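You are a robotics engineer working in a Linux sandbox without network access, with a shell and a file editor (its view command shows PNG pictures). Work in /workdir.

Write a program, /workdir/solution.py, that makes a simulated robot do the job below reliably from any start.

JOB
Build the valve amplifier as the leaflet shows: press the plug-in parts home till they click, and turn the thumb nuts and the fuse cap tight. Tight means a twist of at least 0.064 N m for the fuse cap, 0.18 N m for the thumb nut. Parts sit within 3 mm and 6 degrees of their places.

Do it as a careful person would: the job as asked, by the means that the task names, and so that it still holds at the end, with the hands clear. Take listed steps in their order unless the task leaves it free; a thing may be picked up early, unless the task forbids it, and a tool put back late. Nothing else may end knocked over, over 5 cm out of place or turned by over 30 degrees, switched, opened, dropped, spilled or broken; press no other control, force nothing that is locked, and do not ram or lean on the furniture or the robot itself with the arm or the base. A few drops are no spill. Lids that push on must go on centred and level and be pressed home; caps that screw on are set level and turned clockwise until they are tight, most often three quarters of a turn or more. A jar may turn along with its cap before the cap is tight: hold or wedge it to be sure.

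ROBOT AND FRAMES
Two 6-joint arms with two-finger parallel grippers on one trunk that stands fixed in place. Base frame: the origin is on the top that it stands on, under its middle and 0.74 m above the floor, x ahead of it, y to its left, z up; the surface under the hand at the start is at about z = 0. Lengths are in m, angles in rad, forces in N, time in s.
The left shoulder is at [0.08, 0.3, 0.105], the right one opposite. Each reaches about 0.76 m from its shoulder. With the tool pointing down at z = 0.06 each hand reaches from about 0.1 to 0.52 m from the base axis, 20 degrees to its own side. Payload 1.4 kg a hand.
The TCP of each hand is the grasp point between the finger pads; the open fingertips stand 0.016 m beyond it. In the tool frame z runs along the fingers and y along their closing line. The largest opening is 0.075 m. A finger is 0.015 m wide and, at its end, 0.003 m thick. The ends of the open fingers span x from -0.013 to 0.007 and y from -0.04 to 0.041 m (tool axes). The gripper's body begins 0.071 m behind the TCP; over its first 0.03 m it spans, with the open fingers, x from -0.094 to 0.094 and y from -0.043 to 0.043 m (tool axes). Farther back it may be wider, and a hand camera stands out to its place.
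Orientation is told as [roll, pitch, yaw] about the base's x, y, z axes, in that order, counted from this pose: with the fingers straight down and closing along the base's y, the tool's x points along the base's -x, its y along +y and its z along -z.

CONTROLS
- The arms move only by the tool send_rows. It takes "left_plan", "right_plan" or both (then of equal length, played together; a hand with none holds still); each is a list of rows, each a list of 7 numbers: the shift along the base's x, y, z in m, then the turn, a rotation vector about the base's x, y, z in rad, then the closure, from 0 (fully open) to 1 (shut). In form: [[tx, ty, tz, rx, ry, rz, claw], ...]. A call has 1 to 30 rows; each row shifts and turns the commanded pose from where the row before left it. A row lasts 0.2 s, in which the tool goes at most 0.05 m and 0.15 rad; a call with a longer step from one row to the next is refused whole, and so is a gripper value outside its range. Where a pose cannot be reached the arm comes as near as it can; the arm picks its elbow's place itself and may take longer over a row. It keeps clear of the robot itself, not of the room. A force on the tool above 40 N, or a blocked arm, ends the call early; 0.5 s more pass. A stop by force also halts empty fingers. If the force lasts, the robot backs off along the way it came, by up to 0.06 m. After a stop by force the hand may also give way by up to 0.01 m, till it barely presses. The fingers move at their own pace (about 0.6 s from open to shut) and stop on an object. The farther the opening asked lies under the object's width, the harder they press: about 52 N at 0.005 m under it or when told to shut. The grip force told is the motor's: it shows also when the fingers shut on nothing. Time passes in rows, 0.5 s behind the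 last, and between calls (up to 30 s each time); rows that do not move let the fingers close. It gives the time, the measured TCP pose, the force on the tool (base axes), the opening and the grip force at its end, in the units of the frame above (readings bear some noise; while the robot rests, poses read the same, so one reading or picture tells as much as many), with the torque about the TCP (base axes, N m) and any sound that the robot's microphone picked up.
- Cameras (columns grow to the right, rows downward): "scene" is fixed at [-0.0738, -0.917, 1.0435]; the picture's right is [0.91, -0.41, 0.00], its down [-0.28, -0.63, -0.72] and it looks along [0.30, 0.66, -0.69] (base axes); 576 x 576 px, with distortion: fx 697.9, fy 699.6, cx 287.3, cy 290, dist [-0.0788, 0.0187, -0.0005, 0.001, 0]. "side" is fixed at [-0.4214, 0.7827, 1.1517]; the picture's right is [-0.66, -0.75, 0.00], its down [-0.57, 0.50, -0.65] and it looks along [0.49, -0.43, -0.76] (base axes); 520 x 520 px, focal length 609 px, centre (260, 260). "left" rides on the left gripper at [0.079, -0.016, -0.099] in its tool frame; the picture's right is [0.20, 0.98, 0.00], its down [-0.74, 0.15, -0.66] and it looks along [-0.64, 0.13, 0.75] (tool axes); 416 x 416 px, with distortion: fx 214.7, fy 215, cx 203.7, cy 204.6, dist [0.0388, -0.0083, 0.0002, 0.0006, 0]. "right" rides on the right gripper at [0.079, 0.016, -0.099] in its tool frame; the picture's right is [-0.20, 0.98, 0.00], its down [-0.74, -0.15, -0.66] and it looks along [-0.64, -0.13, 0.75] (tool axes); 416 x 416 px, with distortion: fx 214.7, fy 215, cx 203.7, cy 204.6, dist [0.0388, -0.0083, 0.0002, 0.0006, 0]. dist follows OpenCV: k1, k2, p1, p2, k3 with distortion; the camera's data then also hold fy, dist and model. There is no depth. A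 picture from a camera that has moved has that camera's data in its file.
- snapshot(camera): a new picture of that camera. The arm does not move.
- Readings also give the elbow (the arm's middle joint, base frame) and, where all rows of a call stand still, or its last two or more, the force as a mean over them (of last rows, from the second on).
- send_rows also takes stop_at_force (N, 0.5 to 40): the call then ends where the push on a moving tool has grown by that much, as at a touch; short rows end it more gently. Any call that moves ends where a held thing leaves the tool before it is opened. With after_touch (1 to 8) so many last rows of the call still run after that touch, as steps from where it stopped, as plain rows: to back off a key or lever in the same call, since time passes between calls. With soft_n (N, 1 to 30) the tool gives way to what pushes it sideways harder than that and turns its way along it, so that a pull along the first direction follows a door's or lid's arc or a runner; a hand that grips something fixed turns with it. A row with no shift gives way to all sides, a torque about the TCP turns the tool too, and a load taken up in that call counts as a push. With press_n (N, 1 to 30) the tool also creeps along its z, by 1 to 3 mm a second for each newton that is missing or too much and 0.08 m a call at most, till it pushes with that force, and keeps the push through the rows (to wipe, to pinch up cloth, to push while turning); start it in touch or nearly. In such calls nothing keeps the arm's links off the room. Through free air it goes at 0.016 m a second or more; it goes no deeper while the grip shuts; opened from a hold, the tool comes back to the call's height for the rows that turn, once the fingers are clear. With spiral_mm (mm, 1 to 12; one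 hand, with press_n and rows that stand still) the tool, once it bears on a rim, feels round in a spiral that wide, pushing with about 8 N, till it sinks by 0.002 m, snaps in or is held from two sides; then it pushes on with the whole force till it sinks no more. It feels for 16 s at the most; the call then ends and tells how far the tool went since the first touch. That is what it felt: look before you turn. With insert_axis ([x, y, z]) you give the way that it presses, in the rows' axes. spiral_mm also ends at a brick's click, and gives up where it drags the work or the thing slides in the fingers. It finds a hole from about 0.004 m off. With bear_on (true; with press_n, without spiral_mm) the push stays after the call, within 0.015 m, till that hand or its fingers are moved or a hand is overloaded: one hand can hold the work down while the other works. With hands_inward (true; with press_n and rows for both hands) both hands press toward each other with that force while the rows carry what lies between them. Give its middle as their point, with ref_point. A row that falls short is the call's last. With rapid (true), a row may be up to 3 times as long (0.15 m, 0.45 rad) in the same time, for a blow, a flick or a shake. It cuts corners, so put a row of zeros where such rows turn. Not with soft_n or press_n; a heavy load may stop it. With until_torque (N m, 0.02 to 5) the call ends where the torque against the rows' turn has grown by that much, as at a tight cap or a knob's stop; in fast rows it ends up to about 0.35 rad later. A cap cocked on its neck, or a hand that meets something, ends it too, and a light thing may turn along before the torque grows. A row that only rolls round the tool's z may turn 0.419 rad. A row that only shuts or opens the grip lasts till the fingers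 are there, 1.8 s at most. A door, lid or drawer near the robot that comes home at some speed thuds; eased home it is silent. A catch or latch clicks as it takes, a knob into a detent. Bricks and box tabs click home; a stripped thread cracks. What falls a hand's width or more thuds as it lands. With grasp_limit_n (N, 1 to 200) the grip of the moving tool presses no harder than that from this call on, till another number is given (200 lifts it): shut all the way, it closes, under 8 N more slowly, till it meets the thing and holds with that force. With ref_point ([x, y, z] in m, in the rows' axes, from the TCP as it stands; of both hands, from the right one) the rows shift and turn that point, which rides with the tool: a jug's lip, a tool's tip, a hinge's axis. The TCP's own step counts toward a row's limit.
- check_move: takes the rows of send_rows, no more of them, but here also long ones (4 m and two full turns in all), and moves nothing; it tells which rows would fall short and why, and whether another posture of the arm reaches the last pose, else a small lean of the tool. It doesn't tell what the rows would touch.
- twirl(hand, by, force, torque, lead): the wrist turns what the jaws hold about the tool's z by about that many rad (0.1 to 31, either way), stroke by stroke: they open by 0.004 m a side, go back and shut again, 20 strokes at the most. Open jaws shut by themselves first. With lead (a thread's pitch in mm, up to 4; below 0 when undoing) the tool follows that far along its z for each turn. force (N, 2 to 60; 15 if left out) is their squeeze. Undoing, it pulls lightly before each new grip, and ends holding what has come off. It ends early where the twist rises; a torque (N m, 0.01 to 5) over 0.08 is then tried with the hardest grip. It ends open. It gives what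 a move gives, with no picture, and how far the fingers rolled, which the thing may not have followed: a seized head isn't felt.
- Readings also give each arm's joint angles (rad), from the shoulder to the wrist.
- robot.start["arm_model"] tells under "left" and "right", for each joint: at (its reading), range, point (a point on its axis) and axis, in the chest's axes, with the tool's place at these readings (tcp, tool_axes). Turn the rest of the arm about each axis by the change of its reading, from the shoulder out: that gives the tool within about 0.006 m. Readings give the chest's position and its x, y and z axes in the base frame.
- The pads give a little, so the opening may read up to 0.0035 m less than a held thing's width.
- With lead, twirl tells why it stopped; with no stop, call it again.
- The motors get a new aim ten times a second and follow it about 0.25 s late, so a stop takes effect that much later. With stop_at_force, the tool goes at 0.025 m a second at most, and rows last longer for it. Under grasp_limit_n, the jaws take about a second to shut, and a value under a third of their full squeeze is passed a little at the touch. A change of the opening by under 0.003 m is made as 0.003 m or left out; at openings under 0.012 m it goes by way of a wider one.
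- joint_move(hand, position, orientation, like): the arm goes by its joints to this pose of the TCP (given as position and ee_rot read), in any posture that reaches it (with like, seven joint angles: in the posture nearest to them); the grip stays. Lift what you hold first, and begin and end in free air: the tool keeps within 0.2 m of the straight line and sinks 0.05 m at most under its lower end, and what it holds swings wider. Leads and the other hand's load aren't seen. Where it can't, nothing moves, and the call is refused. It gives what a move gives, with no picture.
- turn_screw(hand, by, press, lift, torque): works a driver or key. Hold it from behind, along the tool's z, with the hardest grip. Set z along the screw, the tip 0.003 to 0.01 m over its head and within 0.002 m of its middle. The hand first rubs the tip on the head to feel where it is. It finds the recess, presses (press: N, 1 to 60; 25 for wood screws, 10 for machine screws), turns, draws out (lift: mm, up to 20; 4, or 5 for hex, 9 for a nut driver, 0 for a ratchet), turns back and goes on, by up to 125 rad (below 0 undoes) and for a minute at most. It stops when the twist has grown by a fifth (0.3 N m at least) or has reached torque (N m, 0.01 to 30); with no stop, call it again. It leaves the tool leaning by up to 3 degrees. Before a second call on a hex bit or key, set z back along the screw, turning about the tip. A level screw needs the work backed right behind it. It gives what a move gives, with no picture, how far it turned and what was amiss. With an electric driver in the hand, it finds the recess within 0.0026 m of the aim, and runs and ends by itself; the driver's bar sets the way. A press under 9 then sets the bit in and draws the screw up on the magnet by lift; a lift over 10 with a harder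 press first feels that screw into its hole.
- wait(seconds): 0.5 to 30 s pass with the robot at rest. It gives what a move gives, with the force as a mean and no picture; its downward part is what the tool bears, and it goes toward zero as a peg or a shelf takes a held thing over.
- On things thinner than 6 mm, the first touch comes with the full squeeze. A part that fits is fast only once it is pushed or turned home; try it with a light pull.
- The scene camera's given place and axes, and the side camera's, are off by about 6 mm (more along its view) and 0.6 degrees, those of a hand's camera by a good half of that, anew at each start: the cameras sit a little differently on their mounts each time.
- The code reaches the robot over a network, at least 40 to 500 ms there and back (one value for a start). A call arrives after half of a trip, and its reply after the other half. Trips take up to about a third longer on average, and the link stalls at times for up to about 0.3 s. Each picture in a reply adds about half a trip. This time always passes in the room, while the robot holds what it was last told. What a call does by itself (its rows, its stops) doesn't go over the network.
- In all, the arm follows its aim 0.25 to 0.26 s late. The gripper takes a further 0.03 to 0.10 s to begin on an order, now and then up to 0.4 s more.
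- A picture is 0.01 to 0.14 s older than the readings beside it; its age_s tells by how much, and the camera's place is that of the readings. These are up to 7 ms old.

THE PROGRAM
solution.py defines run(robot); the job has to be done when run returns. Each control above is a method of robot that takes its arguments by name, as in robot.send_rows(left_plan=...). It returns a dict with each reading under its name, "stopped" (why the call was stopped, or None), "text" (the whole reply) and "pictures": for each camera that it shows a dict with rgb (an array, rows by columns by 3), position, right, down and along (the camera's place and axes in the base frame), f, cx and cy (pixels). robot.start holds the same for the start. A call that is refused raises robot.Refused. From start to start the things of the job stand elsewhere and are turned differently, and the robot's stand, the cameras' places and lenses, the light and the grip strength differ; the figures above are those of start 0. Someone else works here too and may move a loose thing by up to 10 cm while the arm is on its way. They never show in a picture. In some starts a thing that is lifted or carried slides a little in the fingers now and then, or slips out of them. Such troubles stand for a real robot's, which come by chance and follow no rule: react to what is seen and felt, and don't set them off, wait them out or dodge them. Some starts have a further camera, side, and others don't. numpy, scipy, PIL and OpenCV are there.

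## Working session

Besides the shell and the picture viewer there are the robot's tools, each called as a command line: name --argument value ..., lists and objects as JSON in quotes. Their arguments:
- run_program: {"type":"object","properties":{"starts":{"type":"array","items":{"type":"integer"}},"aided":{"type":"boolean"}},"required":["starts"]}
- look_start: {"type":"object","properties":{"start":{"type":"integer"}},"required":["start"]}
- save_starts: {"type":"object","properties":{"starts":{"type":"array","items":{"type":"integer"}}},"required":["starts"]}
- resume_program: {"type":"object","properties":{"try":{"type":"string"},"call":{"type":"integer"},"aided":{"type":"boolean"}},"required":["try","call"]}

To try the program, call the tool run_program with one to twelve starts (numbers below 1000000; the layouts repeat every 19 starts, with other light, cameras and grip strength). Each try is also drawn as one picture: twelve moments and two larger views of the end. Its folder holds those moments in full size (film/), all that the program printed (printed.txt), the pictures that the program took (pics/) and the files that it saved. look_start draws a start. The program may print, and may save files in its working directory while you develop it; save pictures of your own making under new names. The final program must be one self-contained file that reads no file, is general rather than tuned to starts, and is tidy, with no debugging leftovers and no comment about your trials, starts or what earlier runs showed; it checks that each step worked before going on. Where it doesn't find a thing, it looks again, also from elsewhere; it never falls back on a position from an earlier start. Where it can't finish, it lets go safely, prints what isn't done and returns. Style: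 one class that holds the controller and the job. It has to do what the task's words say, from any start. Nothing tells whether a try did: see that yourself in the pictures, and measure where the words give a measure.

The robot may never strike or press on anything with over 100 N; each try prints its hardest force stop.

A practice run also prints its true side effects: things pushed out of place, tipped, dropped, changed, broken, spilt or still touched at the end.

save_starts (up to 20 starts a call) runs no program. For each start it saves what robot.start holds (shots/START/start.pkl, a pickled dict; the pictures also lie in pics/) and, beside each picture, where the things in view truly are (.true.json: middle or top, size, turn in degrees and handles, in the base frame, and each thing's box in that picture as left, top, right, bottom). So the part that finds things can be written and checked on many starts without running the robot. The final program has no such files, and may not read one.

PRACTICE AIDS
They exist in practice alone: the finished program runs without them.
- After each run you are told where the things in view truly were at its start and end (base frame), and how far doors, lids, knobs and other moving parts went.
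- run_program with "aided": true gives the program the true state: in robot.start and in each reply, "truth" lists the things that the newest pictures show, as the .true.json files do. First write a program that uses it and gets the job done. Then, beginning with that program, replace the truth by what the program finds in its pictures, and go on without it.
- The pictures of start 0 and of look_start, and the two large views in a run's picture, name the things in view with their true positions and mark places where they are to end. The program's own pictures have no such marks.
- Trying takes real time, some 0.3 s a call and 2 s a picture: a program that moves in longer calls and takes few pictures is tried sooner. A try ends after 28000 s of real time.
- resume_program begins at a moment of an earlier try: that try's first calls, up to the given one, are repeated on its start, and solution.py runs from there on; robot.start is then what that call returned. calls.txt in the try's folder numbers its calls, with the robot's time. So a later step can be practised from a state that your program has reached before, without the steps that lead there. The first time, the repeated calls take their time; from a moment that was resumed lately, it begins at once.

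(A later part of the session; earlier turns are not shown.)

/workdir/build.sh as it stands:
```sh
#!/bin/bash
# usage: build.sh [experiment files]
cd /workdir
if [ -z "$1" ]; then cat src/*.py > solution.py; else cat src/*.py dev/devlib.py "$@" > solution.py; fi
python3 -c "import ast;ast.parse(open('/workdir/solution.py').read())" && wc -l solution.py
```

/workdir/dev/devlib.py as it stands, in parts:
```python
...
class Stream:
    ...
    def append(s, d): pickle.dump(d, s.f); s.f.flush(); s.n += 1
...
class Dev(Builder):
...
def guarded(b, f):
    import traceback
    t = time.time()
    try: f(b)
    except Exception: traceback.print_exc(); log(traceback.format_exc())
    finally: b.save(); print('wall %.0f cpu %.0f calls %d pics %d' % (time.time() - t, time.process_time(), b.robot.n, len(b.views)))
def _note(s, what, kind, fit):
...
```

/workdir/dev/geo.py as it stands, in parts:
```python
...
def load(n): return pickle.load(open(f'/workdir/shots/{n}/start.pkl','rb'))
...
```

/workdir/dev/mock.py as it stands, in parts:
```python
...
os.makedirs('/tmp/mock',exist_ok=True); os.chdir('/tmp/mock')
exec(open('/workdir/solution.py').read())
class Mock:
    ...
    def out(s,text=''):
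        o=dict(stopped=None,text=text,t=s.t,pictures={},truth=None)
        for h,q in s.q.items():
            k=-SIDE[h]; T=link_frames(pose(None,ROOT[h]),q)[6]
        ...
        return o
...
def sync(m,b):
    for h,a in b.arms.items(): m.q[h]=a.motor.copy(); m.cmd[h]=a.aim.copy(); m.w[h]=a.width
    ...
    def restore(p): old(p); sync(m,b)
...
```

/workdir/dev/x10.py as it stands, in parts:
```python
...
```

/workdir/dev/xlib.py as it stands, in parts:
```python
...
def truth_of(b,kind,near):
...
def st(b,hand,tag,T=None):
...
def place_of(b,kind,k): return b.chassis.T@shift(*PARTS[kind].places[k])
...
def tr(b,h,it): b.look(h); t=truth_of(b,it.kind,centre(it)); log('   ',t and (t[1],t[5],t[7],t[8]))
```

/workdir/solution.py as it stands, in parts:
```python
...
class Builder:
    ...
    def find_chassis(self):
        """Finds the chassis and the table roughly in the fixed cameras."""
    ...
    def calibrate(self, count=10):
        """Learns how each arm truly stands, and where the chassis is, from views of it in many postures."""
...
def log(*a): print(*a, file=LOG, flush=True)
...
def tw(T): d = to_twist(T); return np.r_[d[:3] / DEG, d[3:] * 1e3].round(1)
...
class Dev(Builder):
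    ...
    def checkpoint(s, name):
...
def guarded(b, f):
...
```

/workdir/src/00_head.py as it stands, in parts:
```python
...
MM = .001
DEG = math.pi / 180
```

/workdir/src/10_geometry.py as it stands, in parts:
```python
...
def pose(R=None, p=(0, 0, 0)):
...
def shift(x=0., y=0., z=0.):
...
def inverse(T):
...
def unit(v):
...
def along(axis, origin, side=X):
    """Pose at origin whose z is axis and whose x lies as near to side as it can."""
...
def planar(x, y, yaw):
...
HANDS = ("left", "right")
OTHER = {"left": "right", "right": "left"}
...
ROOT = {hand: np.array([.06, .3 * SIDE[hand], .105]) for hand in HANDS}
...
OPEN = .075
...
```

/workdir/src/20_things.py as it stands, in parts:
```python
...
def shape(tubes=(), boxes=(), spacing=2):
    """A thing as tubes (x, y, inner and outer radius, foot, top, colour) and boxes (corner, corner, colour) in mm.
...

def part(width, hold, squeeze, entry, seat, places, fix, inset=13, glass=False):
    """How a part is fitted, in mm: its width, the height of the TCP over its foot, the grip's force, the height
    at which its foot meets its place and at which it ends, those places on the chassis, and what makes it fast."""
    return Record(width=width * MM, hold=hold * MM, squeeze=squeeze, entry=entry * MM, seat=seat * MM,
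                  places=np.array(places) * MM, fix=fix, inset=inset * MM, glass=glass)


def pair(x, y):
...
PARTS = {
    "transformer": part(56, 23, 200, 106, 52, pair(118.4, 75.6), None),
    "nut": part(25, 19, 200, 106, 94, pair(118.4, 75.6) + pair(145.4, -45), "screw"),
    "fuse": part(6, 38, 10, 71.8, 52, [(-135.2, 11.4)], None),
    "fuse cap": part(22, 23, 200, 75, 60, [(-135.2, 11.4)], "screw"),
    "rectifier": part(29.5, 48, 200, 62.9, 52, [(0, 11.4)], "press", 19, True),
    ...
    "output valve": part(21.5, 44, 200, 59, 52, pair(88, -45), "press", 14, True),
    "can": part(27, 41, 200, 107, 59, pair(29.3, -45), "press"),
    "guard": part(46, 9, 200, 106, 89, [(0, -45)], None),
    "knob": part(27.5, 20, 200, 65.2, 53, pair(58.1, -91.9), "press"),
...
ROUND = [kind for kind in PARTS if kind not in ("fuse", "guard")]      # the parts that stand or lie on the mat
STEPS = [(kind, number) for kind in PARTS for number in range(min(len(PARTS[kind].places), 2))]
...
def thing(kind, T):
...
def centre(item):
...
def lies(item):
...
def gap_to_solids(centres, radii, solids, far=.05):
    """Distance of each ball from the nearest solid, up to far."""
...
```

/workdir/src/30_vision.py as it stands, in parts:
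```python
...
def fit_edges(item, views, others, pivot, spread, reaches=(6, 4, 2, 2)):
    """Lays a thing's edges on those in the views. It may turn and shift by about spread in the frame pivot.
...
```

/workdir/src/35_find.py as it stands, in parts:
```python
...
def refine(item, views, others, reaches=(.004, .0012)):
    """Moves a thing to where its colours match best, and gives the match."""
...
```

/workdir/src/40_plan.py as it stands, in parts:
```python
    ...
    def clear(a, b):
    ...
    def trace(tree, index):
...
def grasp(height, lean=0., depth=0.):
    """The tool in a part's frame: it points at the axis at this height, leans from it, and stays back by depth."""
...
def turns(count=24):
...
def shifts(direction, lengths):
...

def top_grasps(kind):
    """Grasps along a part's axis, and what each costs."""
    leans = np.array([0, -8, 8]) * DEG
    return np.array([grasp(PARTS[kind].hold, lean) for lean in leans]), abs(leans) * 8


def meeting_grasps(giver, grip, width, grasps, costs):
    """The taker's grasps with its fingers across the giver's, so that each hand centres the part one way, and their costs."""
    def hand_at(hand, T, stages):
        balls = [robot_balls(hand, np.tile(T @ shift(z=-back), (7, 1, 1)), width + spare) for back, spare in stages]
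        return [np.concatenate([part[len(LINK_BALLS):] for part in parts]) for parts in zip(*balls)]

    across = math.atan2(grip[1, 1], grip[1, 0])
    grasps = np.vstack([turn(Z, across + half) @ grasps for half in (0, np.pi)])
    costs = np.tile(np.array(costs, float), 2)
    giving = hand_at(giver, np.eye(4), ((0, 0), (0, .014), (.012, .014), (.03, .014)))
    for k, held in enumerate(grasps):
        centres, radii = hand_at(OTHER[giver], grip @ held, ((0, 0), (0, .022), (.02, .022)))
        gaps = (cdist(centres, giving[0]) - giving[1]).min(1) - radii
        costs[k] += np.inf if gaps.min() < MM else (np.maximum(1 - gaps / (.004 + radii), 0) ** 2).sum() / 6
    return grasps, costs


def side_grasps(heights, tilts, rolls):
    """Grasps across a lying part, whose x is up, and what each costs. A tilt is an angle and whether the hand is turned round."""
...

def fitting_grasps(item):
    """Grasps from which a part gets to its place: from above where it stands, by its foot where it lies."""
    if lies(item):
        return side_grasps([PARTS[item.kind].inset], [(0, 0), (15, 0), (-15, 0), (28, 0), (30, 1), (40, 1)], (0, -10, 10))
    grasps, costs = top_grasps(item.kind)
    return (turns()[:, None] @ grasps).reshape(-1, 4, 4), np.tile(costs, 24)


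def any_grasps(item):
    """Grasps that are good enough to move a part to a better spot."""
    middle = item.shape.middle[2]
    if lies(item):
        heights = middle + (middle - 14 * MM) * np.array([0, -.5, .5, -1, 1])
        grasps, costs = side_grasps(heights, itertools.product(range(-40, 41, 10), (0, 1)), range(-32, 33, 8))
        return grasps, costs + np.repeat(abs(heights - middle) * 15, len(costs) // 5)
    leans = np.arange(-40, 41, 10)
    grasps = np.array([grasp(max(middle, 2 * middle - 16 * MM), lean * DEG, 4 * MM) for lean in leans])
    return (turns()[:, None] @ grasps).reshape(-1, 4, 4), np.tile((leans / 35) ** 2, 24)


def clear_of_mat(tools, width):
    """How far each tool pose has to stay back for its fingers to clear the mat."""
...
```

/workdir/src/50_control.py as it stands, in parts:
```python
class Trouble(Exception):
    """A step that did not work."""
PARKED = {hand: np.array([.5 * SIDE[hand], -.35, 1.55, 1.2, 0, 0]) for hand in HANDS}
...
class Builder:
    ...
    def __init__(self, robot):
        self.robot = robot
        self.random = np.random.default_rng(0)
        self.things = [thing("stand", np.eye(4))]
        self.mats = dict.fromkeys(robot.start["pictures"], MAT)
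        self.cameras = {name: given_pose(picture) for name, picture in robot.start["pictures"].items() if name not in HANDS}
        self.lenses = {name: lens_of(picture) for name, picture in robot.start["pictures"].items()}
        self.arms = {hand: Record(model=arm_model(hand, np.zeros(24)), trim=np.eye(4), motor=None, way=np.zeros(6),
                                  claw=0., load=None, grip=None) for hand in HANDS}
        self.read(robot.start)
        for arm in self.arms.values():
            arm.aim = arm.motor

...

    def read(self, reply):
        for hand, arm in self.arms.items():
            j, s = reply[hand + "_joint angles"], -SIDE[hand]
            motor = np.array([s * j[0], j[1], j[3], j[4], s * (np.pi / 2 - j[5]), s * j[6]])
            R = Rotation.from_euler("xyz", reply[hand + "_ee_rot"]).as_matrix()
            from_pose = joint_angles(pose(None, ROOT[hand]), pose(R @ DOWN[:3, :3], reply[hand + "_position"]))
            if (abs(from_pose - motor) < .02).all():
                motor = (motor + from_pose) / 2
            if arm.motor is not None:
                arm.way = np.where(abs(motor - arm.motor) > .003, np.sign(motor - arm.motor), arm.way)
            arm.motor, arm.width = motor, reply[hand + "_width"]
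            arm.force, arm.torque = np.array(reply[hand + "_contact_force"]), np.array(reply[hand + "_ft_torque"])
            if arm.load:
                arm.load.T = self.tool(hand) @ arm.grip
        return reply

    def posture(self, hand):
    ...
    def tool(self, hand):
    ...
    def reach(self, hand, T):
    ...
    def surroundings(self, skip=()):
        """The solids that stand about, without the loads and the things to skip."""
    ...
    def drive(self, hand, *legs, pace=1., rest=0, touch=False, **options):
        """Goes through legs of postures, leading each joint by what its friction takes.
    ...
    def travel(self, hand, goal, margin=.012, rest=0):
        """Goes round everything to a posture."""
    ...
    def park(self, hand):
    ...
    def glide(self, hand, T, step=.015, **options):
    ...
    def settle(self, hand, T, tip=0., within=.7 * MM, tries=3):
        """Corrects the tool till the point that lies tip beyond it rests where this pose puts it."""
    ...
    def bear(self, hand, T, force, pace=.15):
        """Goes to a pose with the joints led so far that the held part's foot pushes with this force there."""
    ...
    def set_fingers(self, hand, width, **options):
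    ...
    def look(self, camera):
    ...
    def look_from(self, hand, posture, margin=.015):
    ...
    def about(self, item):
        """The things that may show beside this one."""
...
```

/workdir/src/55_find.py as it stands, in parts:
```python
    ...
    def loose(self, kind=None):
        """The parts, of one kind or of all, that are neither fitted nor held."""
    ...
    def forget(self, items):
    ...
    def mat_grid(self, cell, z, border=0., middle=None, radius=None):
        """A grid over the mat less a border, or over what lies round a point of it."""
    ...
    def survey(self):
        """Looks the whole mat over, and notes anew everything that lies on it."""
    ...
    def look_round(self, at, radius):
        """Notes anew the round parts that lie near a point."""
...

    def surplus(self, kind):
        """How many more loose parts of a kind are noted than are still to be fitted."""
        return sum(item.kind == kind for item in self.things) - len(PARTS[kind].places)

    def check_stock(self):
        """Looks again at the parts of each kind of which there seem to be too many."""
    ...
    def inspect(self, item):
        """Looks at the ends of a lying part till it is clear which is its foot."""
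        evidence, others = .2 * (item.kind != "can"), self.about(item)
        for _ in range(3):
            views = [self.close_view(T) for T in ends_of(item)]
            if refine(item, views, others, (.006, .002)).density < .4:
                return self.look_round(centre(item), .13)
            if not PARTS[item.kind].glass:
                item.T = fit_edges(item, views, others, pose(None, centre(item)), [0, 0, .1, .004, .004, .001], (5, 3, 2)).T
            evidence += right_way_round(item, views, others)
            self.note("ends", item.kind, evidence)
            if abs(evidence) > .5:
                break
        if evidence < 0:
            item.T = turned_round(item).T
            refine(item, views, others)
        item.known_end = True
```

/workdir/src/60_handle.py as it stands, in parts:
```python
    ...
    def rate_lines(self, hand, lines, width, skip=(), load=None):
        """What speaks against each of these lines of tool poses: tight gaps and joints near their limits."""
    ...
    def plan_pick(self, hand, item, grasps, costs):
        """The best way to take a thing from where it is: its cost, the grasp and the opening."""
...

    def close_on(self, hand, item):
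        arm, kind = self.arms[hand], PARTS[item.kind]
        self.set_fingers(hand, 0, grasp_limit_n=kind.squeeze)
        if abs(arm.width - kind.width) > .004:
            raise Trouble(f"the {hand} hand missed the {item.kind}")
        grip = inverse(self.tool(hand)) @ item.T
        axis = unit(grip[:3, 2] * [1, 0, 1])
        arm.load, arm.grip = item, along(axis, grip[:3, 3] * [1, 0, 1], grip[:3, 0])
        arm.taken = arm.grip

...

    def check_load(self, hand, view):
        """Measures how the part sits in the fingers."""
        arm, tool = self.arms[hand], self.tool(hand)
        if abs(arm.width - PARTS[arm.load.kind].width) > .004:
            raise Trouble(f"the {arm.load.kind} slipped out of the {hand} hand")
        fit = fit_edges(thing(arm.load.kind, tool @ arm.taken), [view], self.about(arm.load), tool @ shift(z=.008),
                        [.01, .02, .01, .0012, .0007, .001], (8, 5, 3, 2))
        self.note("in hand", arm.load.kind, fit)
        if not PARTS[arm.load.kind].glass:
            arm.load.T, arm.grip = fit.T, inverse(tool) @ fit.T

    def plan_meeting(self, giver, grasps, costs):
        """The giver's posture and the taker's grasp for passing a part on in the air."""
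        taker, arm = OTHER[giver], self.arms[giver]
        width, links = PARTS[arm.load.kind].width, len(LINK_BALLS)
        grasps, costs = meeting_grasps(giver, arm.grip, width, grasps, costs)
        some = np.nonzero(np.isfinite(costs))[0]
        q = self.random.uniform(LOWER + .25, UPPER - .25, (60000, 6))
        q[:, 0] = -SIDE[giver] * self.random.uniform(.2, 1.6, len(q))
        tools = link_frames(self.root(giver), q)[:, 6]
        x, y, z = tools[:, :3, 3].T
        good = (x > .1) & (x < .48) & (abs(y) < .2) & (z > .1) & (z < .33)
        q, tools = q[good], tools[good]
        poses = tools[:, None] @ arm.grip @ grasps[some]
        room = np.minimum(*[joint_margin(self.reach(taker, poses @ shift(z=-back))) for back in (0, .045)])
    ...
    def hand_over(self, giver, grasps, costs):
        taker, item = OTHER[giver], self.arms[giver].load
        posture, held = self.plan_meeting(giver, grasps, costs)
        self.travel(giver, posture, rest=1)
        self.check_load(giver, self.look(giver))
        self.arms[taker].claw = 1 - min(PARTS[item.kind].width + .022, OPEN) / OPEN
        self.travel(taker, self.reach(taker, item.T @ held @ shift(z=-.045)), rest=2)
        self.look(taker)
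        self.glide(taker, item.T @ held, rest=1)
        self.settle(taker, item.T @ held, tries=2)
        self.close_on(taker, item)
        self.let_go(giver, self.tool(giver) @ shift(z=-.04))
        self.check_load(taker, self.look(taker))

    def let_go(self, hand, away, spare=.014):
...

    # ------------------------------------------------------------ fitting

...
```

```bash
cd /workdir && grep -h "heard" runs/01*/calls_log.txt | head -5; grep -h -i "torque" runs/0[12]*/calls_log.txt | cut -c1-260 | head -8; cat dev/x8.py dev/x9.py; sed -n 1,3p runs/020*/calls.txt; tail -30 runs/020*/log.txt | cut -c1-200
```

```text
77 t=169.2 send_rows {'right_plan': 3} None ['heard: snap']
124 t=224.9 send_rows {'right_plan': 3} None ['heard: snap']
2 t=144.2 send_rows {'right_plan': 10, 'until_torque': 0.15} None []
3 t=146.8 send_rows {'right_plan': 10, 'until_torque': 0.15} None []
11 t=159.8 send_rows {'right_plan': 10, 'until_torque': 0.15} None []
12 t=162.5 send_rows {'right_plan': 10, 'until_torque': 0.15} None []
19 t=176.6 send_rows {'right_plan': 10, 'until_torque': 0.15} None []
20 t=179.3 send_rows {'right_plan': 10, 'until_torque': 0.15} None []
28 t=193.9 send_rows {'right_plan': 10, 'until_torque': 0.15} None []
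29 t=196.5 send_rows {'right_plan': 10, 'until_torque': 0.15} None []
def job(b):
    setup16(b)
    for kind,xy,k in (('input valve',(.44,.33),0),('can',(.255,.25),0),('output valve',(.16,.28),0),('rectifier',(.56,.19),0),('capacitor',(.55,.32),0)):
        it=near(b,kind,*xy); b.tag=kind; log('=====',kind); h='right'; a=b.arms[h]
        c,G,w=b.plan_pick('left',it,*side_grasps(kind,'foot')); log('plan',c,w,tw(G))
        b.pick_up('left',it,G,w); b.hand_over('left',*top_grasps(kind)); b.checkpoint('got_'+kind[:3]); b.look('left'); b.travel('left',PARKED['left'])
        P=place_of(b,kind,k); b.bring(h,P)
        if kind=='can': b.enter(h,P); press_test(b,h,P,(35,20,10,4,1,-2,-5,-8,-11,-14,-17))
        else: scan(b,h,P); press_test(b,h,P)
        log(list(b.reply)); b.travel(h,PARKED[h])
def run(robot): guarded(Dev(robot), job)
def job(b):
    b.restore('/workdir/runs/009_start16/state_nut.pkl'); truth_things(b,16); h='right'; a=b.arms[h]; it=a.load; a.taken=a.grip; b.tag='nut'
    a.aim=a.motor+a.way*FRICTION; P=place_of(b,'nut',0); K=PARTS['nut']
    b.set_fingers(h,0,grasp_limit_n=200)
    for k in range(8):
        b.glide(h,b.aim_at(h,shift(z=K.entry+.008)@P),rest=1); b.check_load(h,b.sight(h))
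        e=b.random.normal(size=2)*.0006
        ok=b.feel_in(h,shift(*e,K.entry)@P); log(); b.trace(h,str(ok),P)
        if k==7: break
        b.glide(h,b.aim_at(h,shift(z=b.height(h)-P[2,3])@P),pace=.3,touch=True); b.glide(h,shift(z=K.entry+.006-b.height(h))@b.tool(h),pace=.4)
    b.checkpoint('in')
def run(robot): guarded(Dev(robot), job)
1 2.0 s send_rows
2 4.0 s send_rows
3 4.1 s snapshot
    (array([118.,  75., 102.]), 0, -33.0, [0.095, 0.109])
turn n 114 tool ('err', array([ -0.7,   0.2, 137.8,  -0.8,  -0.1,   1.3])) F [8.5 3.2 1. ] M [ 1. 16.  7.] w 25.0 g 14.6 
    (array([118.,  75., 102.]), 0, -171.0, [0.094, 0.109])
turn n 122 tool ('err', array([ -1.3,  -0.3, 137.5,  -1.3,  -0. ,   0.5])) F [6.8 1.2 3.4] M [ 9. -8. 10.] w 25.0 g 12.5 
    (array([118.,  75., 101.]), 0, 60.0, [0.094, 0.108])
turn n 129 tool ('err', array([ -1.2,  -0.4, 136.4,  -0.5,  -0.4,   1.7])) F [5.9 0.8 3.8] M [ 4.  0. 16.] w 25.0 g 12.5 
    (array([118.,  75., 101.]), 0, 9.0, [0.094, 0.108])
turn n 134 tool ('err', array([ -0.4,  -0.5, 136.3,  -0.3,  -0.3,   1. ])) F [ 2.1  0.6 -0.3] M [ 7. -4. 20.] w 25.0 g 14.3 
    (array([118.,  75., 101.]), 0, 8.0, [0.094, 0.108])
turn n 139 tool ('err', array([ -0.2,  -0.1, 136.5,  -0.2,  -0.8,   1.2])) F [6.3 2.3 2.5] M [ 4. -3. 18.] w 25.0 g 15.2 
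    (array([118.,  75., 101.]), 0, 7.0, [0.094, 0.108])
turn n 146 tool ('err', array([ -0.9,  -0.7, 137.1,  -0.6,   0. ,   1.5])) F [5.6 2.5 3.2] M [-11.   8.  20.] w 25.2 g 13.6 
    (array([118.,  75., 101.]), 0, 7.0, [0.094, 0.108])
turn n 154 tool ('err', array([ -1.3,  -1.3, 136.8,  -0.7,   0.1,   0.9])) F [4.  0.5 1. ] M [ 2.  0. 18.] w 25.2 g 14.0 
    (array([118.,  75., 101.]), 0, 7.0, [0.094, 0.108])
turn n 161 tool ('err', array([ -0.5,  -0.3, 136.9,  -0.8,   0. ,   1.5])) F [7.  2.5 3.1] M [-4. -4. 16.] w 25.2 g 13.5 
    (array([118.,  75., 101.]), 0, 6.0, [0.094, 0.108])
CHECKPOINT tight call 164
more 6 n 171 tool ('err', array([-0.2, -0.1, 16.6, -0.6, -0.4,  0. ])) F [-7.2 -2.6  0.7] M [ 2.  5. 12.] w 25.2 g 6.5 
    (array([118.,  75., 101.]), 0, 6.0, [0.094, 0.108])
more 10 n 174 tool ('err', array([-0.3,  0.3, 33.9,  0.4,  0.7, -0.4])) F [-8.4 -3.2 -4.1] M [ 9.  1. 15.] w 25.4 g 7.1 
    (array([118.,  75., 101.]), 0, 6.0, [0.094, 0.108])
more 16 n 177 tool ('err', array([-0.1,  0.4, 50.7, -0.3, -0. , -1. ])) F [-7.3 -2.5 -5.2] M [12.  0. 22.] w 25.0 g 12.9 
    (array([118.,  75., 101.]), 0, 6.0, [0.094, 0.108])
more 25 n 180 tool ('err', array([-0. , -0. , 67.7, -0.8, -1.1, -0.5])) F [-1.7 -0.1  0.2] M [ 3.  2. 21.] w 24.7 g 25.5 
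    (array([118.,  75., 101.]), 0, 4.0, [0.094, 0.108])
more 35 n 183 tool ('err', array([-0.3, -0. , 84. , -0.3, -0.9, -0.4])) F [6.7 2.9 3.9] M [ 6.  6. 40.] w 24.7 g 34.0 
    (array([118.,  75., 101.]), 0, 0.0, [0.094, 0.108])
more 200 n 186 tool ('err', array([ -0.2,  -0.3, 101.1,   0. ,  -0.5,  -0.4])) F [6.5 3.3 4.1] M [ 7. -5. 41.] w 24.7 g 53.7 
    (array([118.,  75., 101.]), 0, -8.0, [0.094, 0.108])
```

```bash
cd /workdir && python3 - <<'E'
p='src/40_plan.py'; s=open(p).read()
old=s[s.index('def top_grasps'):s.index('def meeting_grasps')]
s=s.replace(old,'''def spins(kind):
    """The turns about its z that leave a part as it is."""
    return turns(2 if kind == "guard" else 30)


def top_grasps(kind):
    """Grasps along a part's axis, leaning more or less, and what each costs."""
    leans = np.array([0, -8, 8, -15, 16, 24, 32]) * DEG
    offsets = np.array([0, -30, 30, -58, 58, -85, 85] if kind == "guard" else [0]) * MM
    return (np.array([shift(x) @ grasp(PARTS[kind].hold, lean) for x in offsets for lean in leans]),
            np.add.outer((offsets / .05) ** 2, 5 * abs(leans)).ravel())


''')
old=s[s.index('def fitting_grasps'):s.index('def any_grasps')]
s=s.replace(old,'''def foot_grasps(kind):
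    """Grasps by the foot of a lying part, which leave its top free for the other hand."""
    return side_grasps([PARTS[kind].inset], [(0, 0), (15, 0), (-15, 0), (28, 0), (30, 1), (40, 1)], (0, -10, 10, -20, 20))


def all_round(kind, grasps, costs):
    """These grasps from all sides."""
    return (spins(kind)[:, None] @ grasps).reshape(-1, 4, 4), np.tile(costs, len(spins(kind)))


''')
s=s.replace('''    return (turns()[:, None] @ grasps).reshape(-1, 4, 4), np.tile((leans / 35) ** 2, 24)''','''    return all_round(item.kind, grasps, (leans / 35) ** 2)''')
open(p,'w').write(s)

p='src/20_things.py'; s=open(p).read()
s=s.replace("fix, inset=13, glass=False","fix, inset=0, glass=False").replace('''pair(29.3, -45), "press"),
    "guard"''','''pair(29.3, -45), "press", 13),
    "guard"''')
s=s.replace('''those places on the chassis, and what makes it fast."""''','''those places on the chassis, and what makes it fast.

    A long part is taken off the mat at inset from its foot.
    """''')
open(p,'w').write(s)

p='src/60_handle.py'; s=open(p).read()
s=s[:s.index('    # ------------------------------------------------------------ fitting')]
old=s[s.index('    def close_on'):s.index('    def check_load')]
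s=s.replace(old,'''    def rate_place(self, hand, kind, place, grasps):
        """What speaks against fitting a part with each of these grasps, from each side."""
        spec = PARTS[kind]
        lines = shifts(Z, np.linspace(spec.seat, spec.entry + .014, 5)) @ (place @ spins(kind)[:, None] @ grasps)[:, :, None]
        return self.rate_lines(hand, lines.reshape(-1, 5, 4, 4), spec.width + .012).reshape(lines.shape[:2])

    def plan_route(self, item, fits):
        """The best way to take a part such that it gets to its place; fits tells what each top grasp costs there."""
        plans = [Record(cost=np.inf)]
        for hand in HANDS:
            if item.T[2, 2] > .7:
                plans.append(self.plan_pick(hand, item, *all_round(item.kind, top_grasps(item.kind)[0], fits[hand])))
            elif lies(item) and PARTS[item.kind].inset:
                grasps, costs = foot_grasps(item.kind)
                plans.append(self.plan_pick(hand, item, grasps, costs + fits[OTHER[hand]].min()))
        return min(plans, key=lambda plan: plan.cost)

    def close_on(self, hand, item):
        arm, spec = self.arms[hand], PARTS[item.kind]
        self.set_fingers(hand, 0, grasp_limit_n=spec.squeeze)
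        if abs(arm.width - spec.width) > .004:
            raise Trouble(f"the {hand} hand missed the {item.kind}")
        grip = inverse(self.tool(hand)) @ item.T
        flat = np.array([1, 0, 1])
        arm.load, arm.grip = item, along(grip[:3, 2] * flat, grip[:3, 3] * flat, grip[:3, 0] * (flat if item.kind == "guard" else 1))
        arm.taken = arm.grip

    def close_in(self, hand, T):
        """Takes the open fingers slowly round a part."""
        if not self.glide(hand, T, rest=1, stop_at_force=25):
            raise Trouble(f"something is in the way of the {hand} hand")
        self.settle(hand, T, tries=2)

    def locate(self, item, view):
        """Measures in a close view where a part is; tells whether it is still there."""
        others = self.about(item)
        if item.kind in ROUND:
            match = refine(item, [view], others)
            self.note("locate", item.kind, (round(match.density, 2), round(match.seen, 2)))
            if match.density < .4:
                return False
        fit = fit_edges(item, [view], others, pose(None, centre(item)),
                        [0, 0, .1 * (lies(item) or item.kind == "guard"), .004, .004, .0005], (8, 5, 3, 2))
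        self.note("pick fit", item.kind, fit)
        item.T = fit.T
        return item.kind in ROUND or fit.share > .4

    def pick_up(self, item, plan):
        hand, arm = plan.hand, self.arms[plan.hand]
        arm.claw, arm.trim = 1 - plan.width / OPEN, np.eye(4)
        if not self.locate(item, self.look_from(hand, self.reach(hand, item.T @ plan.held @ shift(z=-.045)), .012)):
            self.search(item)
            raise Trouble(f"the {item.kind} is not where it was")
        self.close_in(hand, item.T @ plan.held)
        self.close_on(hand, item)
        self.glide(hand, shift(z=.04) @ self.tool(hand), rest=2)
        self.check_load(hand, self.look(hand))

''')
s=s.replace('''        self.look(taker)
        self.glide(taker, item.T @ held, rest=1)
        self.settle(taker, item.T @ held, tries=2)
''','''        self.close_in(taker, item.T @ held)
''').replace('''        self.travel(giver, posture, rest=1)''','''        self.park(taker)
        self.travel(giver, posture, rest=1)''')
s=s.replace('''        grasps, costs = meeting_grasps(giver, arm.grip, width, grasps, costs)
''','''        grasps, costs = meeting_grasps(giver, arm.grip, arm.load.kind, grasps, costs)
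''')
s+='''    def plan_spot(self, hand, fits):
        """The tool's pose that sets the held part down on a free spot of the mat, from where it gets on best."""
        arm = self.arms[hand]
        kind, (radius, _, middle) = arm.load.kind, arm.load.shape.half
        spots = self.mat_grid(.02, 0, .08).reshape(-1, 3)
        spots = spots[(spots[:, 0] < .45) & (np.linalg.norm(spots - ROOT[hand], axis=1) < .55)]
        room = gap_to_solids(spots + .02 * Z, max(radius, middle), self.surroundings(), .06)
        rests = [np.eye(4)] if not PARTS[kind].inset else [along(X, radius * Z, Z) @ shift(z=-middle)]
        best = Record(cost=np.inf)
        for count, k in enumerate(np.argsort(self.random.random(len(spots)) * .06 - room)[:min(250, (room > .012).sum())]):
            if best.cost < 1.5 + count / 40:
                break
            item = thing(kind, planar(*spots[k, :2], self.random.uniform(0, 2 * np.pi)) @ rests[0])
            tools = item.T @ spins(kind) @ inverse(arm.grip)
            tools = tools[tools[:, 2, 2] < -.5]
            rates = self.rate_lines(hand, shifts(Z, (0, .015, .04)) @ tools[:, None], PARTS[kind].width + .014)
            rates += (clear_of_mat(tools, PARTS[kind].width + .014) / (1.5 * MM)) ** 2
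            if rates.min() < best.cost:
                cost = rates.min() + self.plan_route(item, fits).cost + 20 * (.06 - room[k])
                best = min(best, Record(cost=cost, T=tools[rates.argmin()], rate=rates.min()), key=lambda entry: entry.cost)
        self.note("spot", kind, (round(best.cost, 1), count))
        if np.isinf(best.cost):
            raise Trouble(f"no better spot for the {kind}")
        return best.T

    def set_down(self, hand, T):
        arm, item = self.arms[hand], self.arms[hand].load
        self.travel(hand, self.reach(hand, shift(z=.04) @ T))
        self.glide(hand, T, pace=.2, rest=1)
        self.settle(hand, T, tries=1)
        rest = along(Z if not lies(item) else item.T[:3, 2] * [1, 1, 0], centre(item), Z if lies(item) else X)
        rest[2, 3] = item.shape.half[0 if lies(item) else 2]
        self.let_go(hand, self.tool(hand) @ shift(z=-.04))
        item.T = rest @ shift(*-item.shape.middle)

    def relay(self, item, fits):
        """Moves a part to a spot from which it gets to its place."""
        plan = min((self.plan_pick(hand, item, *any_grasps(item)) for hand in HANDS), key=lambda plan: plan.cost)
        self.note("relay", item.kind, (plan.hand, round(plan.cost, 1)))
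        if np.isinf(plan.cost):
            raise Trouble(f"no hand gets hold of the {item.kind}")
        self.pick_up(item, plan)
        self.set_down(plan.hand, self.plan_spot(plan.hand, fits))

    def fetch(self, kind, place):
        """Gets a part into a hand that can fit it, and gives that hand."""
        grasps, costs = top_grasps(kind)
        fits = {hand: costs + self.rate_place(hand, kind, place, grasps).min(0) for hand in HANDS}
        least = min(fit.min() for fit in fits.values())
        self.note("fits", kind, {hand: (int(fit.argmin()), round(fit.min(), 1)) for hand, fit in fits.items()})
        if np.isinf(least):
            raise Trouble(f"no hand has room at the {kind}'s place")
        for moves in range(8):
            if not self.loose(kind):
                raise Trouble(f"no {kind} is to be seen")
            plan, item = min(((self.plan_route(item, fits), item) for item in self.loose(kind)), key=lambda pair: pair[0].cost)
            self.note("route", kind, (getattr(plan, "hand", None), round(plan.cost, 1)))
            if lies(item) and PARTS[kind].inset and not item.known_end:
                self.inspect(item)
            elif kind == "guard" and plan.cost > least + 4:
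                plan = min((self.plan_pick(hand, item, *all_round(kind, grasps[-14:], costs[-14:])) for hand in HANDS), key=lambda plan: plan.cost)
                self.pick_up(item, plan)
                self.hand_over(plan.hand, grasps, fits[OTHER[plan.hand]])
                return OTHER[plan.hand]
            elif plan.cost > least + 4 + moves:
                self.relay(item, fits)
            else:
                passing = lies(item)
                self.pick_up(item, plan)
                if passing:
                    self.hand_over(plan.hand, grasps, fits[OTHER[plan.hand]])
                return OTHER[plan.hand] if passing else plan.hand
        raise Trouble(f"the {kind} does not get into a fitting grasp")

'''
open(p,'w').write(s)

p='src/40_plan.py'; s=open(p).read()
s=s.replace("def meeting_grasps(giver, grip, width, grasps, costs):","def meeting_grasps(giver, grip, kind, grasps, costs):").replace("width + spare) for back","PARTS[kind].width + spare) for back")
s=s.replace("    across = math.atan2(grip[1, 1], grip[1, 0])\n","    across = 0 if kind == \"guard\" else math.atan2(grip[1, 1], grip[1, 0])\n")
open(p,'w').write(s)

p='src/55_find.py'; s=open(p).read()
s=s.replace('''    def surplus(self''','''    def search(self, item):
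        """Looks for a part round where it was, and then everywhere."""
        count = len(self.loose(item.kind))
        if item.kind in ROUND:
            self.look_round(centre(item), .13)
        if item.kind not in ROUND or len(self.loose(item.kind)) < min(count, count - self.surplus(item.kind)):
            self.survey()

    def surplus(self''').replace("return self.look_round(centre(item), .13)","return self.search(item)")
open(p,'w').write(s)
E
cat > src/70_fit.py <<'E'
    # ------------------------------------------------------------ fitting

    def sight(self, hand):
        """Looks, and trims the arm's place so that the chassis is where the camera sees it."""
        view, arm = self.look(hand), self.arms[hand]
        fit = fit_edges(self.chassis, [view], self.about(self.chassis), view.T, [.005] * 3 + [.0012] * 3, (5, 3, 2, 2))
        self.note("sight", hand, fit)
        if fit.share > .45:
            correction = self.chassis.T @ inverse(fit.T)
            arm.trim, view.T = correction @ arm.trim, correction @ view.T
            self.read(self.reply)
        return view

    def aim_at(self, hand, seat):
        """The tool's pose, nearest to its present one, that puts the held part at this pose."""
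        arm = self.arms[hand]
        side = arm.load.T[:3, 0]
        if arm.load.kind == "guard":
            side = seat[:3, 0] * np.sign(seat[:3, 0] @ side)
        return along(seat[:3, 2], seat[:3, 3], side) @ inverse(arm.grip)

    def height(self, hand):
        return self.arms[hand].load.T[2, 3]

    def bring(self, hand, place):
        """Takes the held part to hover over its place, turned so that the hand has room all the way down."""
        arm = self.arms[hand]
        kind = arm.load.kind
        tools = shift(z=PARTS[kind].entry + .014) @ place @ spins(kind) @ inverse(arm.grip)
        rates = self.rate_place(hand, kind, place, inverse(arm.grip)[None])[:, 0] + .1 * abs(np.nan_to_num(self.reach(hand, tools)[:, 5]))
        self.note("bring", kind, round(rates.min(), 1))
        if np.isinf(rates.min()):
            raise Trouble(f"the {hand} hand has no room at the {kind}'s place")
        self.park(OTHER[hand])
        self.travel(hand, self.reach(hand, tools[rates.argmin()]), rest=2)
        for hover in (.008, .004):
            self.check_load(hand, self.sight(hand))
            T = self.aim_at(hand, shift(z=PARTS[kind].entry + hover) @ place)
            self.glide(hand, T, pace=.4, rest=1)
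        self.settle(hand, T, arm.grip[2, 3], .5 * MM)

    def sink(self, hand, place, force, floor):
        """Lets the held part down with this force till it goes no farther, clicks, or is below floor; gives its height."""
        T, level = self.aim_at(hand, place), self.height(hand)
        while level > floor and not self.clicked:
            done = self.bear(hand, shift(z=level) @ T, -force * Z)
            level, before = self.height(hand), level
            self.trace(hand, "sink %d" % force, place)
            if not done or level > before - .6 * MM:
                break
        return level

    def feel_in(self, hand, mouth, reach=.0025, push=10):
        """Sets the held part down beside the mouth of its place, and slides it to and fro till it drops in."""
        arm, T = self.arms[hand], self.aim_at(hand, mouth)
        ahead = unit(T[:3, 0] * [1, 1, 0])
        across, spot = np.cross(Z, ahead), -reach * ahead
        self.glide(hand, pose(None, spot + .003 * Z) @ T, rest=1)
        level = 0.
        for _ in range(4):
            self.bear(hand, pose(None, spot + level * Z) @ T, -push * Z)
            level, before = self.height(hand) - mouth[2, 3], level
            if level < -.0045:
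                return True
            if level > before - .8 * MM:
                break
        pulls = [2., 2.]
        for count in range(16):
            side = (0, .5, -.5, -1, 0, 1, 1.5, .5, -.7, -1.5, -2, -1, 1, 2, 2.5, -2.5)[count] * MM
            spot = (-1) ** count * reach * (1 + count / 24) * ahead + side * across
            start = (arm.load.T - mouth)[:3, 3] * [1, 1, 0]
            way = unit(spot - start)
            self.bear(hand, pose(None, spot + level * Z) @ T, pulls[count % 2] * way - push * Z, pace=.2)
            end = (arm.load.T - mouth)[:3, 3]
            self.slid(count, pulls[count % 2], end @ ahead, end @ across, end[2] - level)
            if end[2] < level - 1.6 * MM:
                return True
            pulls[count % 2] = np.clip(pulls[count % 2] + 300 * (spot - end) @ way, 0, 8)
        return False

    def release(self, hand, place):
        """Eases off, lets the part go where it is, and lifts the hand clear of it."""
        arm, item = self.arms[hand], self.arms[hand].load
        self.drive(hand, [self.posture(hand)], pace=.3)
        item.T = along(Z, place[:3, 3] + PARTS[item.kind].seat * Z, item.T[:3, 0])
        self.let_go(hand, shift(z=max(2 * item.shape.middle[2] - PARTS[item.kind].hold + .026, .02)) @ self.tool(hand), .012)
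        item.fitted = True

    def plan_strokes(self, item, place):
        """The hand and its poses on the longest clear stroke clockwise round a nut or cap at height zero."""
        spec, best = PARTS[item.kind], Record(cost=np.inf)
        grasps, costs = top_grasps(item.kind)
        for hand, (held, cost) in itertools.product(HANDS, zip(grasps, costs)):
            tools = place @ turns(72)[::-1] @ held
            rates = self.rate_lines(hand, shifts(Z, (spec.seat, spec.seat + .008)) @ tools[:, None], spec.width + .012, [item])
            roll = self.reach(hand, shift(z=spec.seat) @ tools)[:, 5]
            good = (rates < 2) & (abs(np.roll(roll, -1) - roll) < .5)
            for first in np.nonzero(good & ~np.roll(good, 1))[0]:
                some = (first + np.arange(np.argmin(np.roll(good, -first)))) % 72
                total = 60 / len(some) + cost / 2 + rates[some].mean()
                if total < best.cost:
                    best = Record(cost=total, hand=hand, tools=tools[some], lean=held)
        if np.isinf(best.cost):
            raise Trouble(f"no hand has room to turn the {item.kind}")
        return best
E
python3 - <<'E'
p='/workdir/src/50_control.py'; s=open(p).read()
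s=s.replace('''    def read(self, reply):
''','''    def read(self, reply):
        self.clicked |= "snap" in reply["text"] or "click" in reply["text"]
''').replace("        self.read(robot.start)\n","        self.clicked = False\n        self.reply = self.read(robot.start)\n")
open(p,'w').write(s)
E
cat > dev/m1.py <<'E'
# offline planning over layouts with the stand-in: m1.py layouts...
__name__='x'; exec(open('/workdir/dev/mock.py').read())
def fake(b):
    b.locate=lambda item,view:True; b.check_load=lambda h,v:0; b.sight=lambda h:0; b.look=lambda c:0
    def inspect(it): it.known_end=True
    b.inspect=inspect
for L in map(int,sys.argv[1:]):
    m=Mock(); b=Dev(m); m.b=b; b.restore(f'/workdir/dev/states/{L}.pkl'); sync(m,b); fake(b); notes=[]; b.note=lambda *a:notes.append(a); t0=time.time(); out=[]
    for kind,k in STEPS:
        P=b.chassis.T@shift(*PARTS[kind].places[k]); notes.clear(); s=''
        try:
            h=b.fetch(kind,P); b.bring(h,P); it=b.arms[h].load
            b.glide(h,b.aim_at(h,shift(z=PARTS[kind].seat)@P)); b.release(h,P)
            if PARTS[kind].fix=='screw': p=b.plan_strokes(it,P); s=' %s%d@%d'%(p.hand[0],5*len(p.tools),round(math.asin(p.lean[2,0])/DEG))
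        except Trouble as e:
            s=' !!'+str(e)
            for a in b.arms.values():
                if a.load: b.forget([a.load]); a.load=None
            b.things.append(thing(kind,shift(z=PARTS[kind].seat)@P)); b.things[-1].fitted=True
            for hh in HANDS: m.q[hh]=m.cmd[hh]=PARKED[hh].copy(); m.w[hh]=OPEN; b.arms[hh].claw=0; b.read(m.out()); b.arms[hh].aim=b.arms[hh].motor
        f=notes[0][2]; best=min(f.values(),key=lambda x:x[1]); r=[n[2] for n in notes if n[0]=='route']; rl=[n[2] for n in notes if n[0] in('relay','spot')]
        if best[1]>1.6 or rl or '!!' in s or (s and int(s[2:].split('@')[0])<150) or (r and r[-1][1]>3): out.append(f"{kind}{k} {best}{r[-1][1] if r else ''}{' R'+str(rl) if rl else ''}{s}")
    print(L,'%.0fs'%m.t,'cpu %.0f'%(time.time()-t0),'; '.join(out).replace('np.float64','').replace("'",''),flush=True)
E
./build.sh dev/xlib.py dev/x10.py && time python3 dev/m1.py 0 2
```

```text
1952 solution.py
MOCK out of range right [ 1.3  0.7  0.8  1.6 -0.1 -1.8]
MOCK out of range left [ 0.6  1.1  0.5  1.3 -0.1 -1.2]
MOCK out of range left [ 0.6  1.1  0.4  1.4 -0.1 -1.2]
MOCK out of range left [ 0.6  1.1  0.4  1.4 -0.1 -1.2]
MOCK out of range left [ 0.6  1.1  0.4  1.4 -0.1 -1.2]
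0 615s cpu 16 capacitor0 (0, (0.5))0.5 R[(left, (0.3)), ((0.5), 4)]; output valve1 (0, (0.1))3.1 !!no free way for the left arm; nut2 (4, (2.1))2.9 l100@-15
MOCK out of range right [ 1.   0.5  1.   1.6 -0.   1.9]
2 730s cpu 25 rectifier0 (0, (0.0))2.8 !!the right hand has no room at the rectifiers place; capacitor1 (0, (0.0))0.4 R[(left, (0.6)), ((1.2), 17)]; input valve1 (0, (0.0))0.1 R[(left, (0.0)), ((1.0), 103)]; output valve1 (0, (0.0))0.0 R[(left, (0.4)), ((0.2), 30)]; can1 (0, (0.5))0.5 R[(left, (0.2)), ((1.0), 98)]; guard0 (14, (0.5))7.8; nut3 (0, (0.4))0.4 R[(right, (0.1)), ((0.4), 2)] l255@0
real	0m41.014s
user	0m39.567s
sys	0m1.597s
```

```bash
cd /workdir && cp solution.py /tmp/sol_m1.py && sed -i "s#exec(open('/workdir/solution.py').read())#exec(open(os.environ.get('SOL','/workdir/solution.py')).read())#" dev/mock.py && cat > dev/x11.py <<'E'
import os
def start_no(): 
    c=os.getcwd(); return int(c.split('start')[-1]) if 'start' in c else int(os.environ.get('ST',0))
def setF(b,robot):
    c=(robot.start.get('truth') or [None])[0]
    if c: b.F=b.chassis.T@inverse(planar(*c['centre'][:2],c['yaw']*DEG))
def plug(b,kind,k,forces=(14,20,26,32)):
    log('=====',kind,k); b.tag=kind; P=place_of(b,kind,k); K=PARTS[kind]; h=b.fetch(kind,P); it=b.arms[h].load; b.checkpoint('got_%s%d'%(kind.replace(' ',''),k))
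    b.bring(h,P); b.trace(h,'hover',P); b.clicked=False
    z=b.sink(h,P,8,K.seat-.004)
    if z>K.entry-.003 and not b.clicked:
        b.glide(h,shift(z=.004)@b.tool(h),pace=.3); ok=b.feel_in(h,shift(z=z)@P); log(); b.trace(h,'felt %s'%ok,P); b.sink(h,P,8,K.seat-.004)
    for F in forces:
        if not b.clicked: b.sink(h,P,F,K.seat-.006)
    b.release(h,P); tr(b,h,it); return it,P
def strokes(b,it,P,grips):
    p=b.plan_strokes(it,P); h=p.hand; a=b.arms[h]; K=PARTS[it.kind]; log('strokes',h,len(p.tools)*5,tw(p.lean)); z=truth_of(b,it.kind,centre(it))[8][0]+b.F[2,3]
    b.park(OTHER[h]); a.claw=1-(K.width+.012)/OPEN; b.travel(h,b.reach(h,shift(z=z+.03)@p.tools[0])); b.sight(h); b.close_in(h,shift(z=z)@p.tools[0])
    for g in grips:
        b.set_fingers(h,0,grasp_limit_n=g); m0=a.torque[2]; T=shift(z=z)@p.tools
        b.drive(h,b.reach(h,T[1:]),rest=2,touch=True); st(b,h,'turn g%d M0 %.0f'%(g,m0*100),T[-1]); b.set_fingers(h,K.width+.012); tr(b,h,it); t=truth_of(b,it.kind,centre(it))
        if t: z=t[8][0]+b.F[2,3]
        b.drive(h,b.reach(h,shift(z=z)@p.tools[::-1]),rest=1); b.settle(h,shift(z=z)@p.tools[0],tries=1)
    b.glide(h,shift(z=.03)@b.tool(h))
def job(b):
    b.find_chassis(); b.calibrate(); setF(b,b.robot); b.tag='survey'; b.survey(); b.check_stock(); b.checkpoint('survey'); print({k:b.surplus(k) for k in PARTS if b.surplus(k)})
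    n=start_no()%3
    if n==0:
        for kind,k in (('input valve',0),('output valve',1),('can',0)): plug(b,kind,k)
    if n==1:
        plug(b,'fuse',0,()); it,P=plug(b,'fuse cap',0,()); b.checkpoint('cap'); strokes(b,it,P,[10]*6+[14,20,30,50])
    if n==2:
        plug(b,'knob',0); plug(b,'knob',1); plug(b,'guard',0,())
def run(robot): guarded(Dev(robot), job)
E
./build.sh dev/xlib.py dev/x11.py && cat > dev/m2.py <<'E'
__name__='x'; exec(open('/workdir/dev/mock.py').read())
exec(open('/workdir/dev/m1.py').read().split("exec(open('/workdir/dev/mock.py').read())")[1].split('for L in')[0])
L=int(sys.argv[1]); m=Mock(); b=Dev(m); m.b=b; b.restore(f'/workdir/dev/states/{L}.pkl'); sync(m,b); fake(b)
b.find_chassis=b.calibrate=b.survey=b.check_stock=lambda:0; b.F=np.eye(4); truth_of=lambda b,k,c:(0,0,0,0,0,0,0,0,[.06,.08])
guarded(b,job); print(m.t)
E
for s in 0 1 2; do ST=$s python3 dev/m2.py 16 2>&1 | tail -4; done; (SOL=/tmp/sol_m1.py python3 dev/m1.py 1 3 4 5 6 7 8 9 10 11 12 13 14 15 16 17 18 > /tmp/m1.txt 2>&1 &)
```

```text
1971 solution.py
{'input valve': -1, 'output valve': 1}
wall 2 cpu 3 calls 54 pics 0
110.00000000000001
{'input valve': -1, 'output valve': 1}
MOCK out of range right [ 0.8  0.7  0.8  1.6 -0.   2. ]
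wall 3 cpu 3 calls 87 pics 0
241.4000000000001
{'input valve': -1, 'output valve': 1}
wall 1 cpu 2 calls 35 pics 0
68.80000000000001
```

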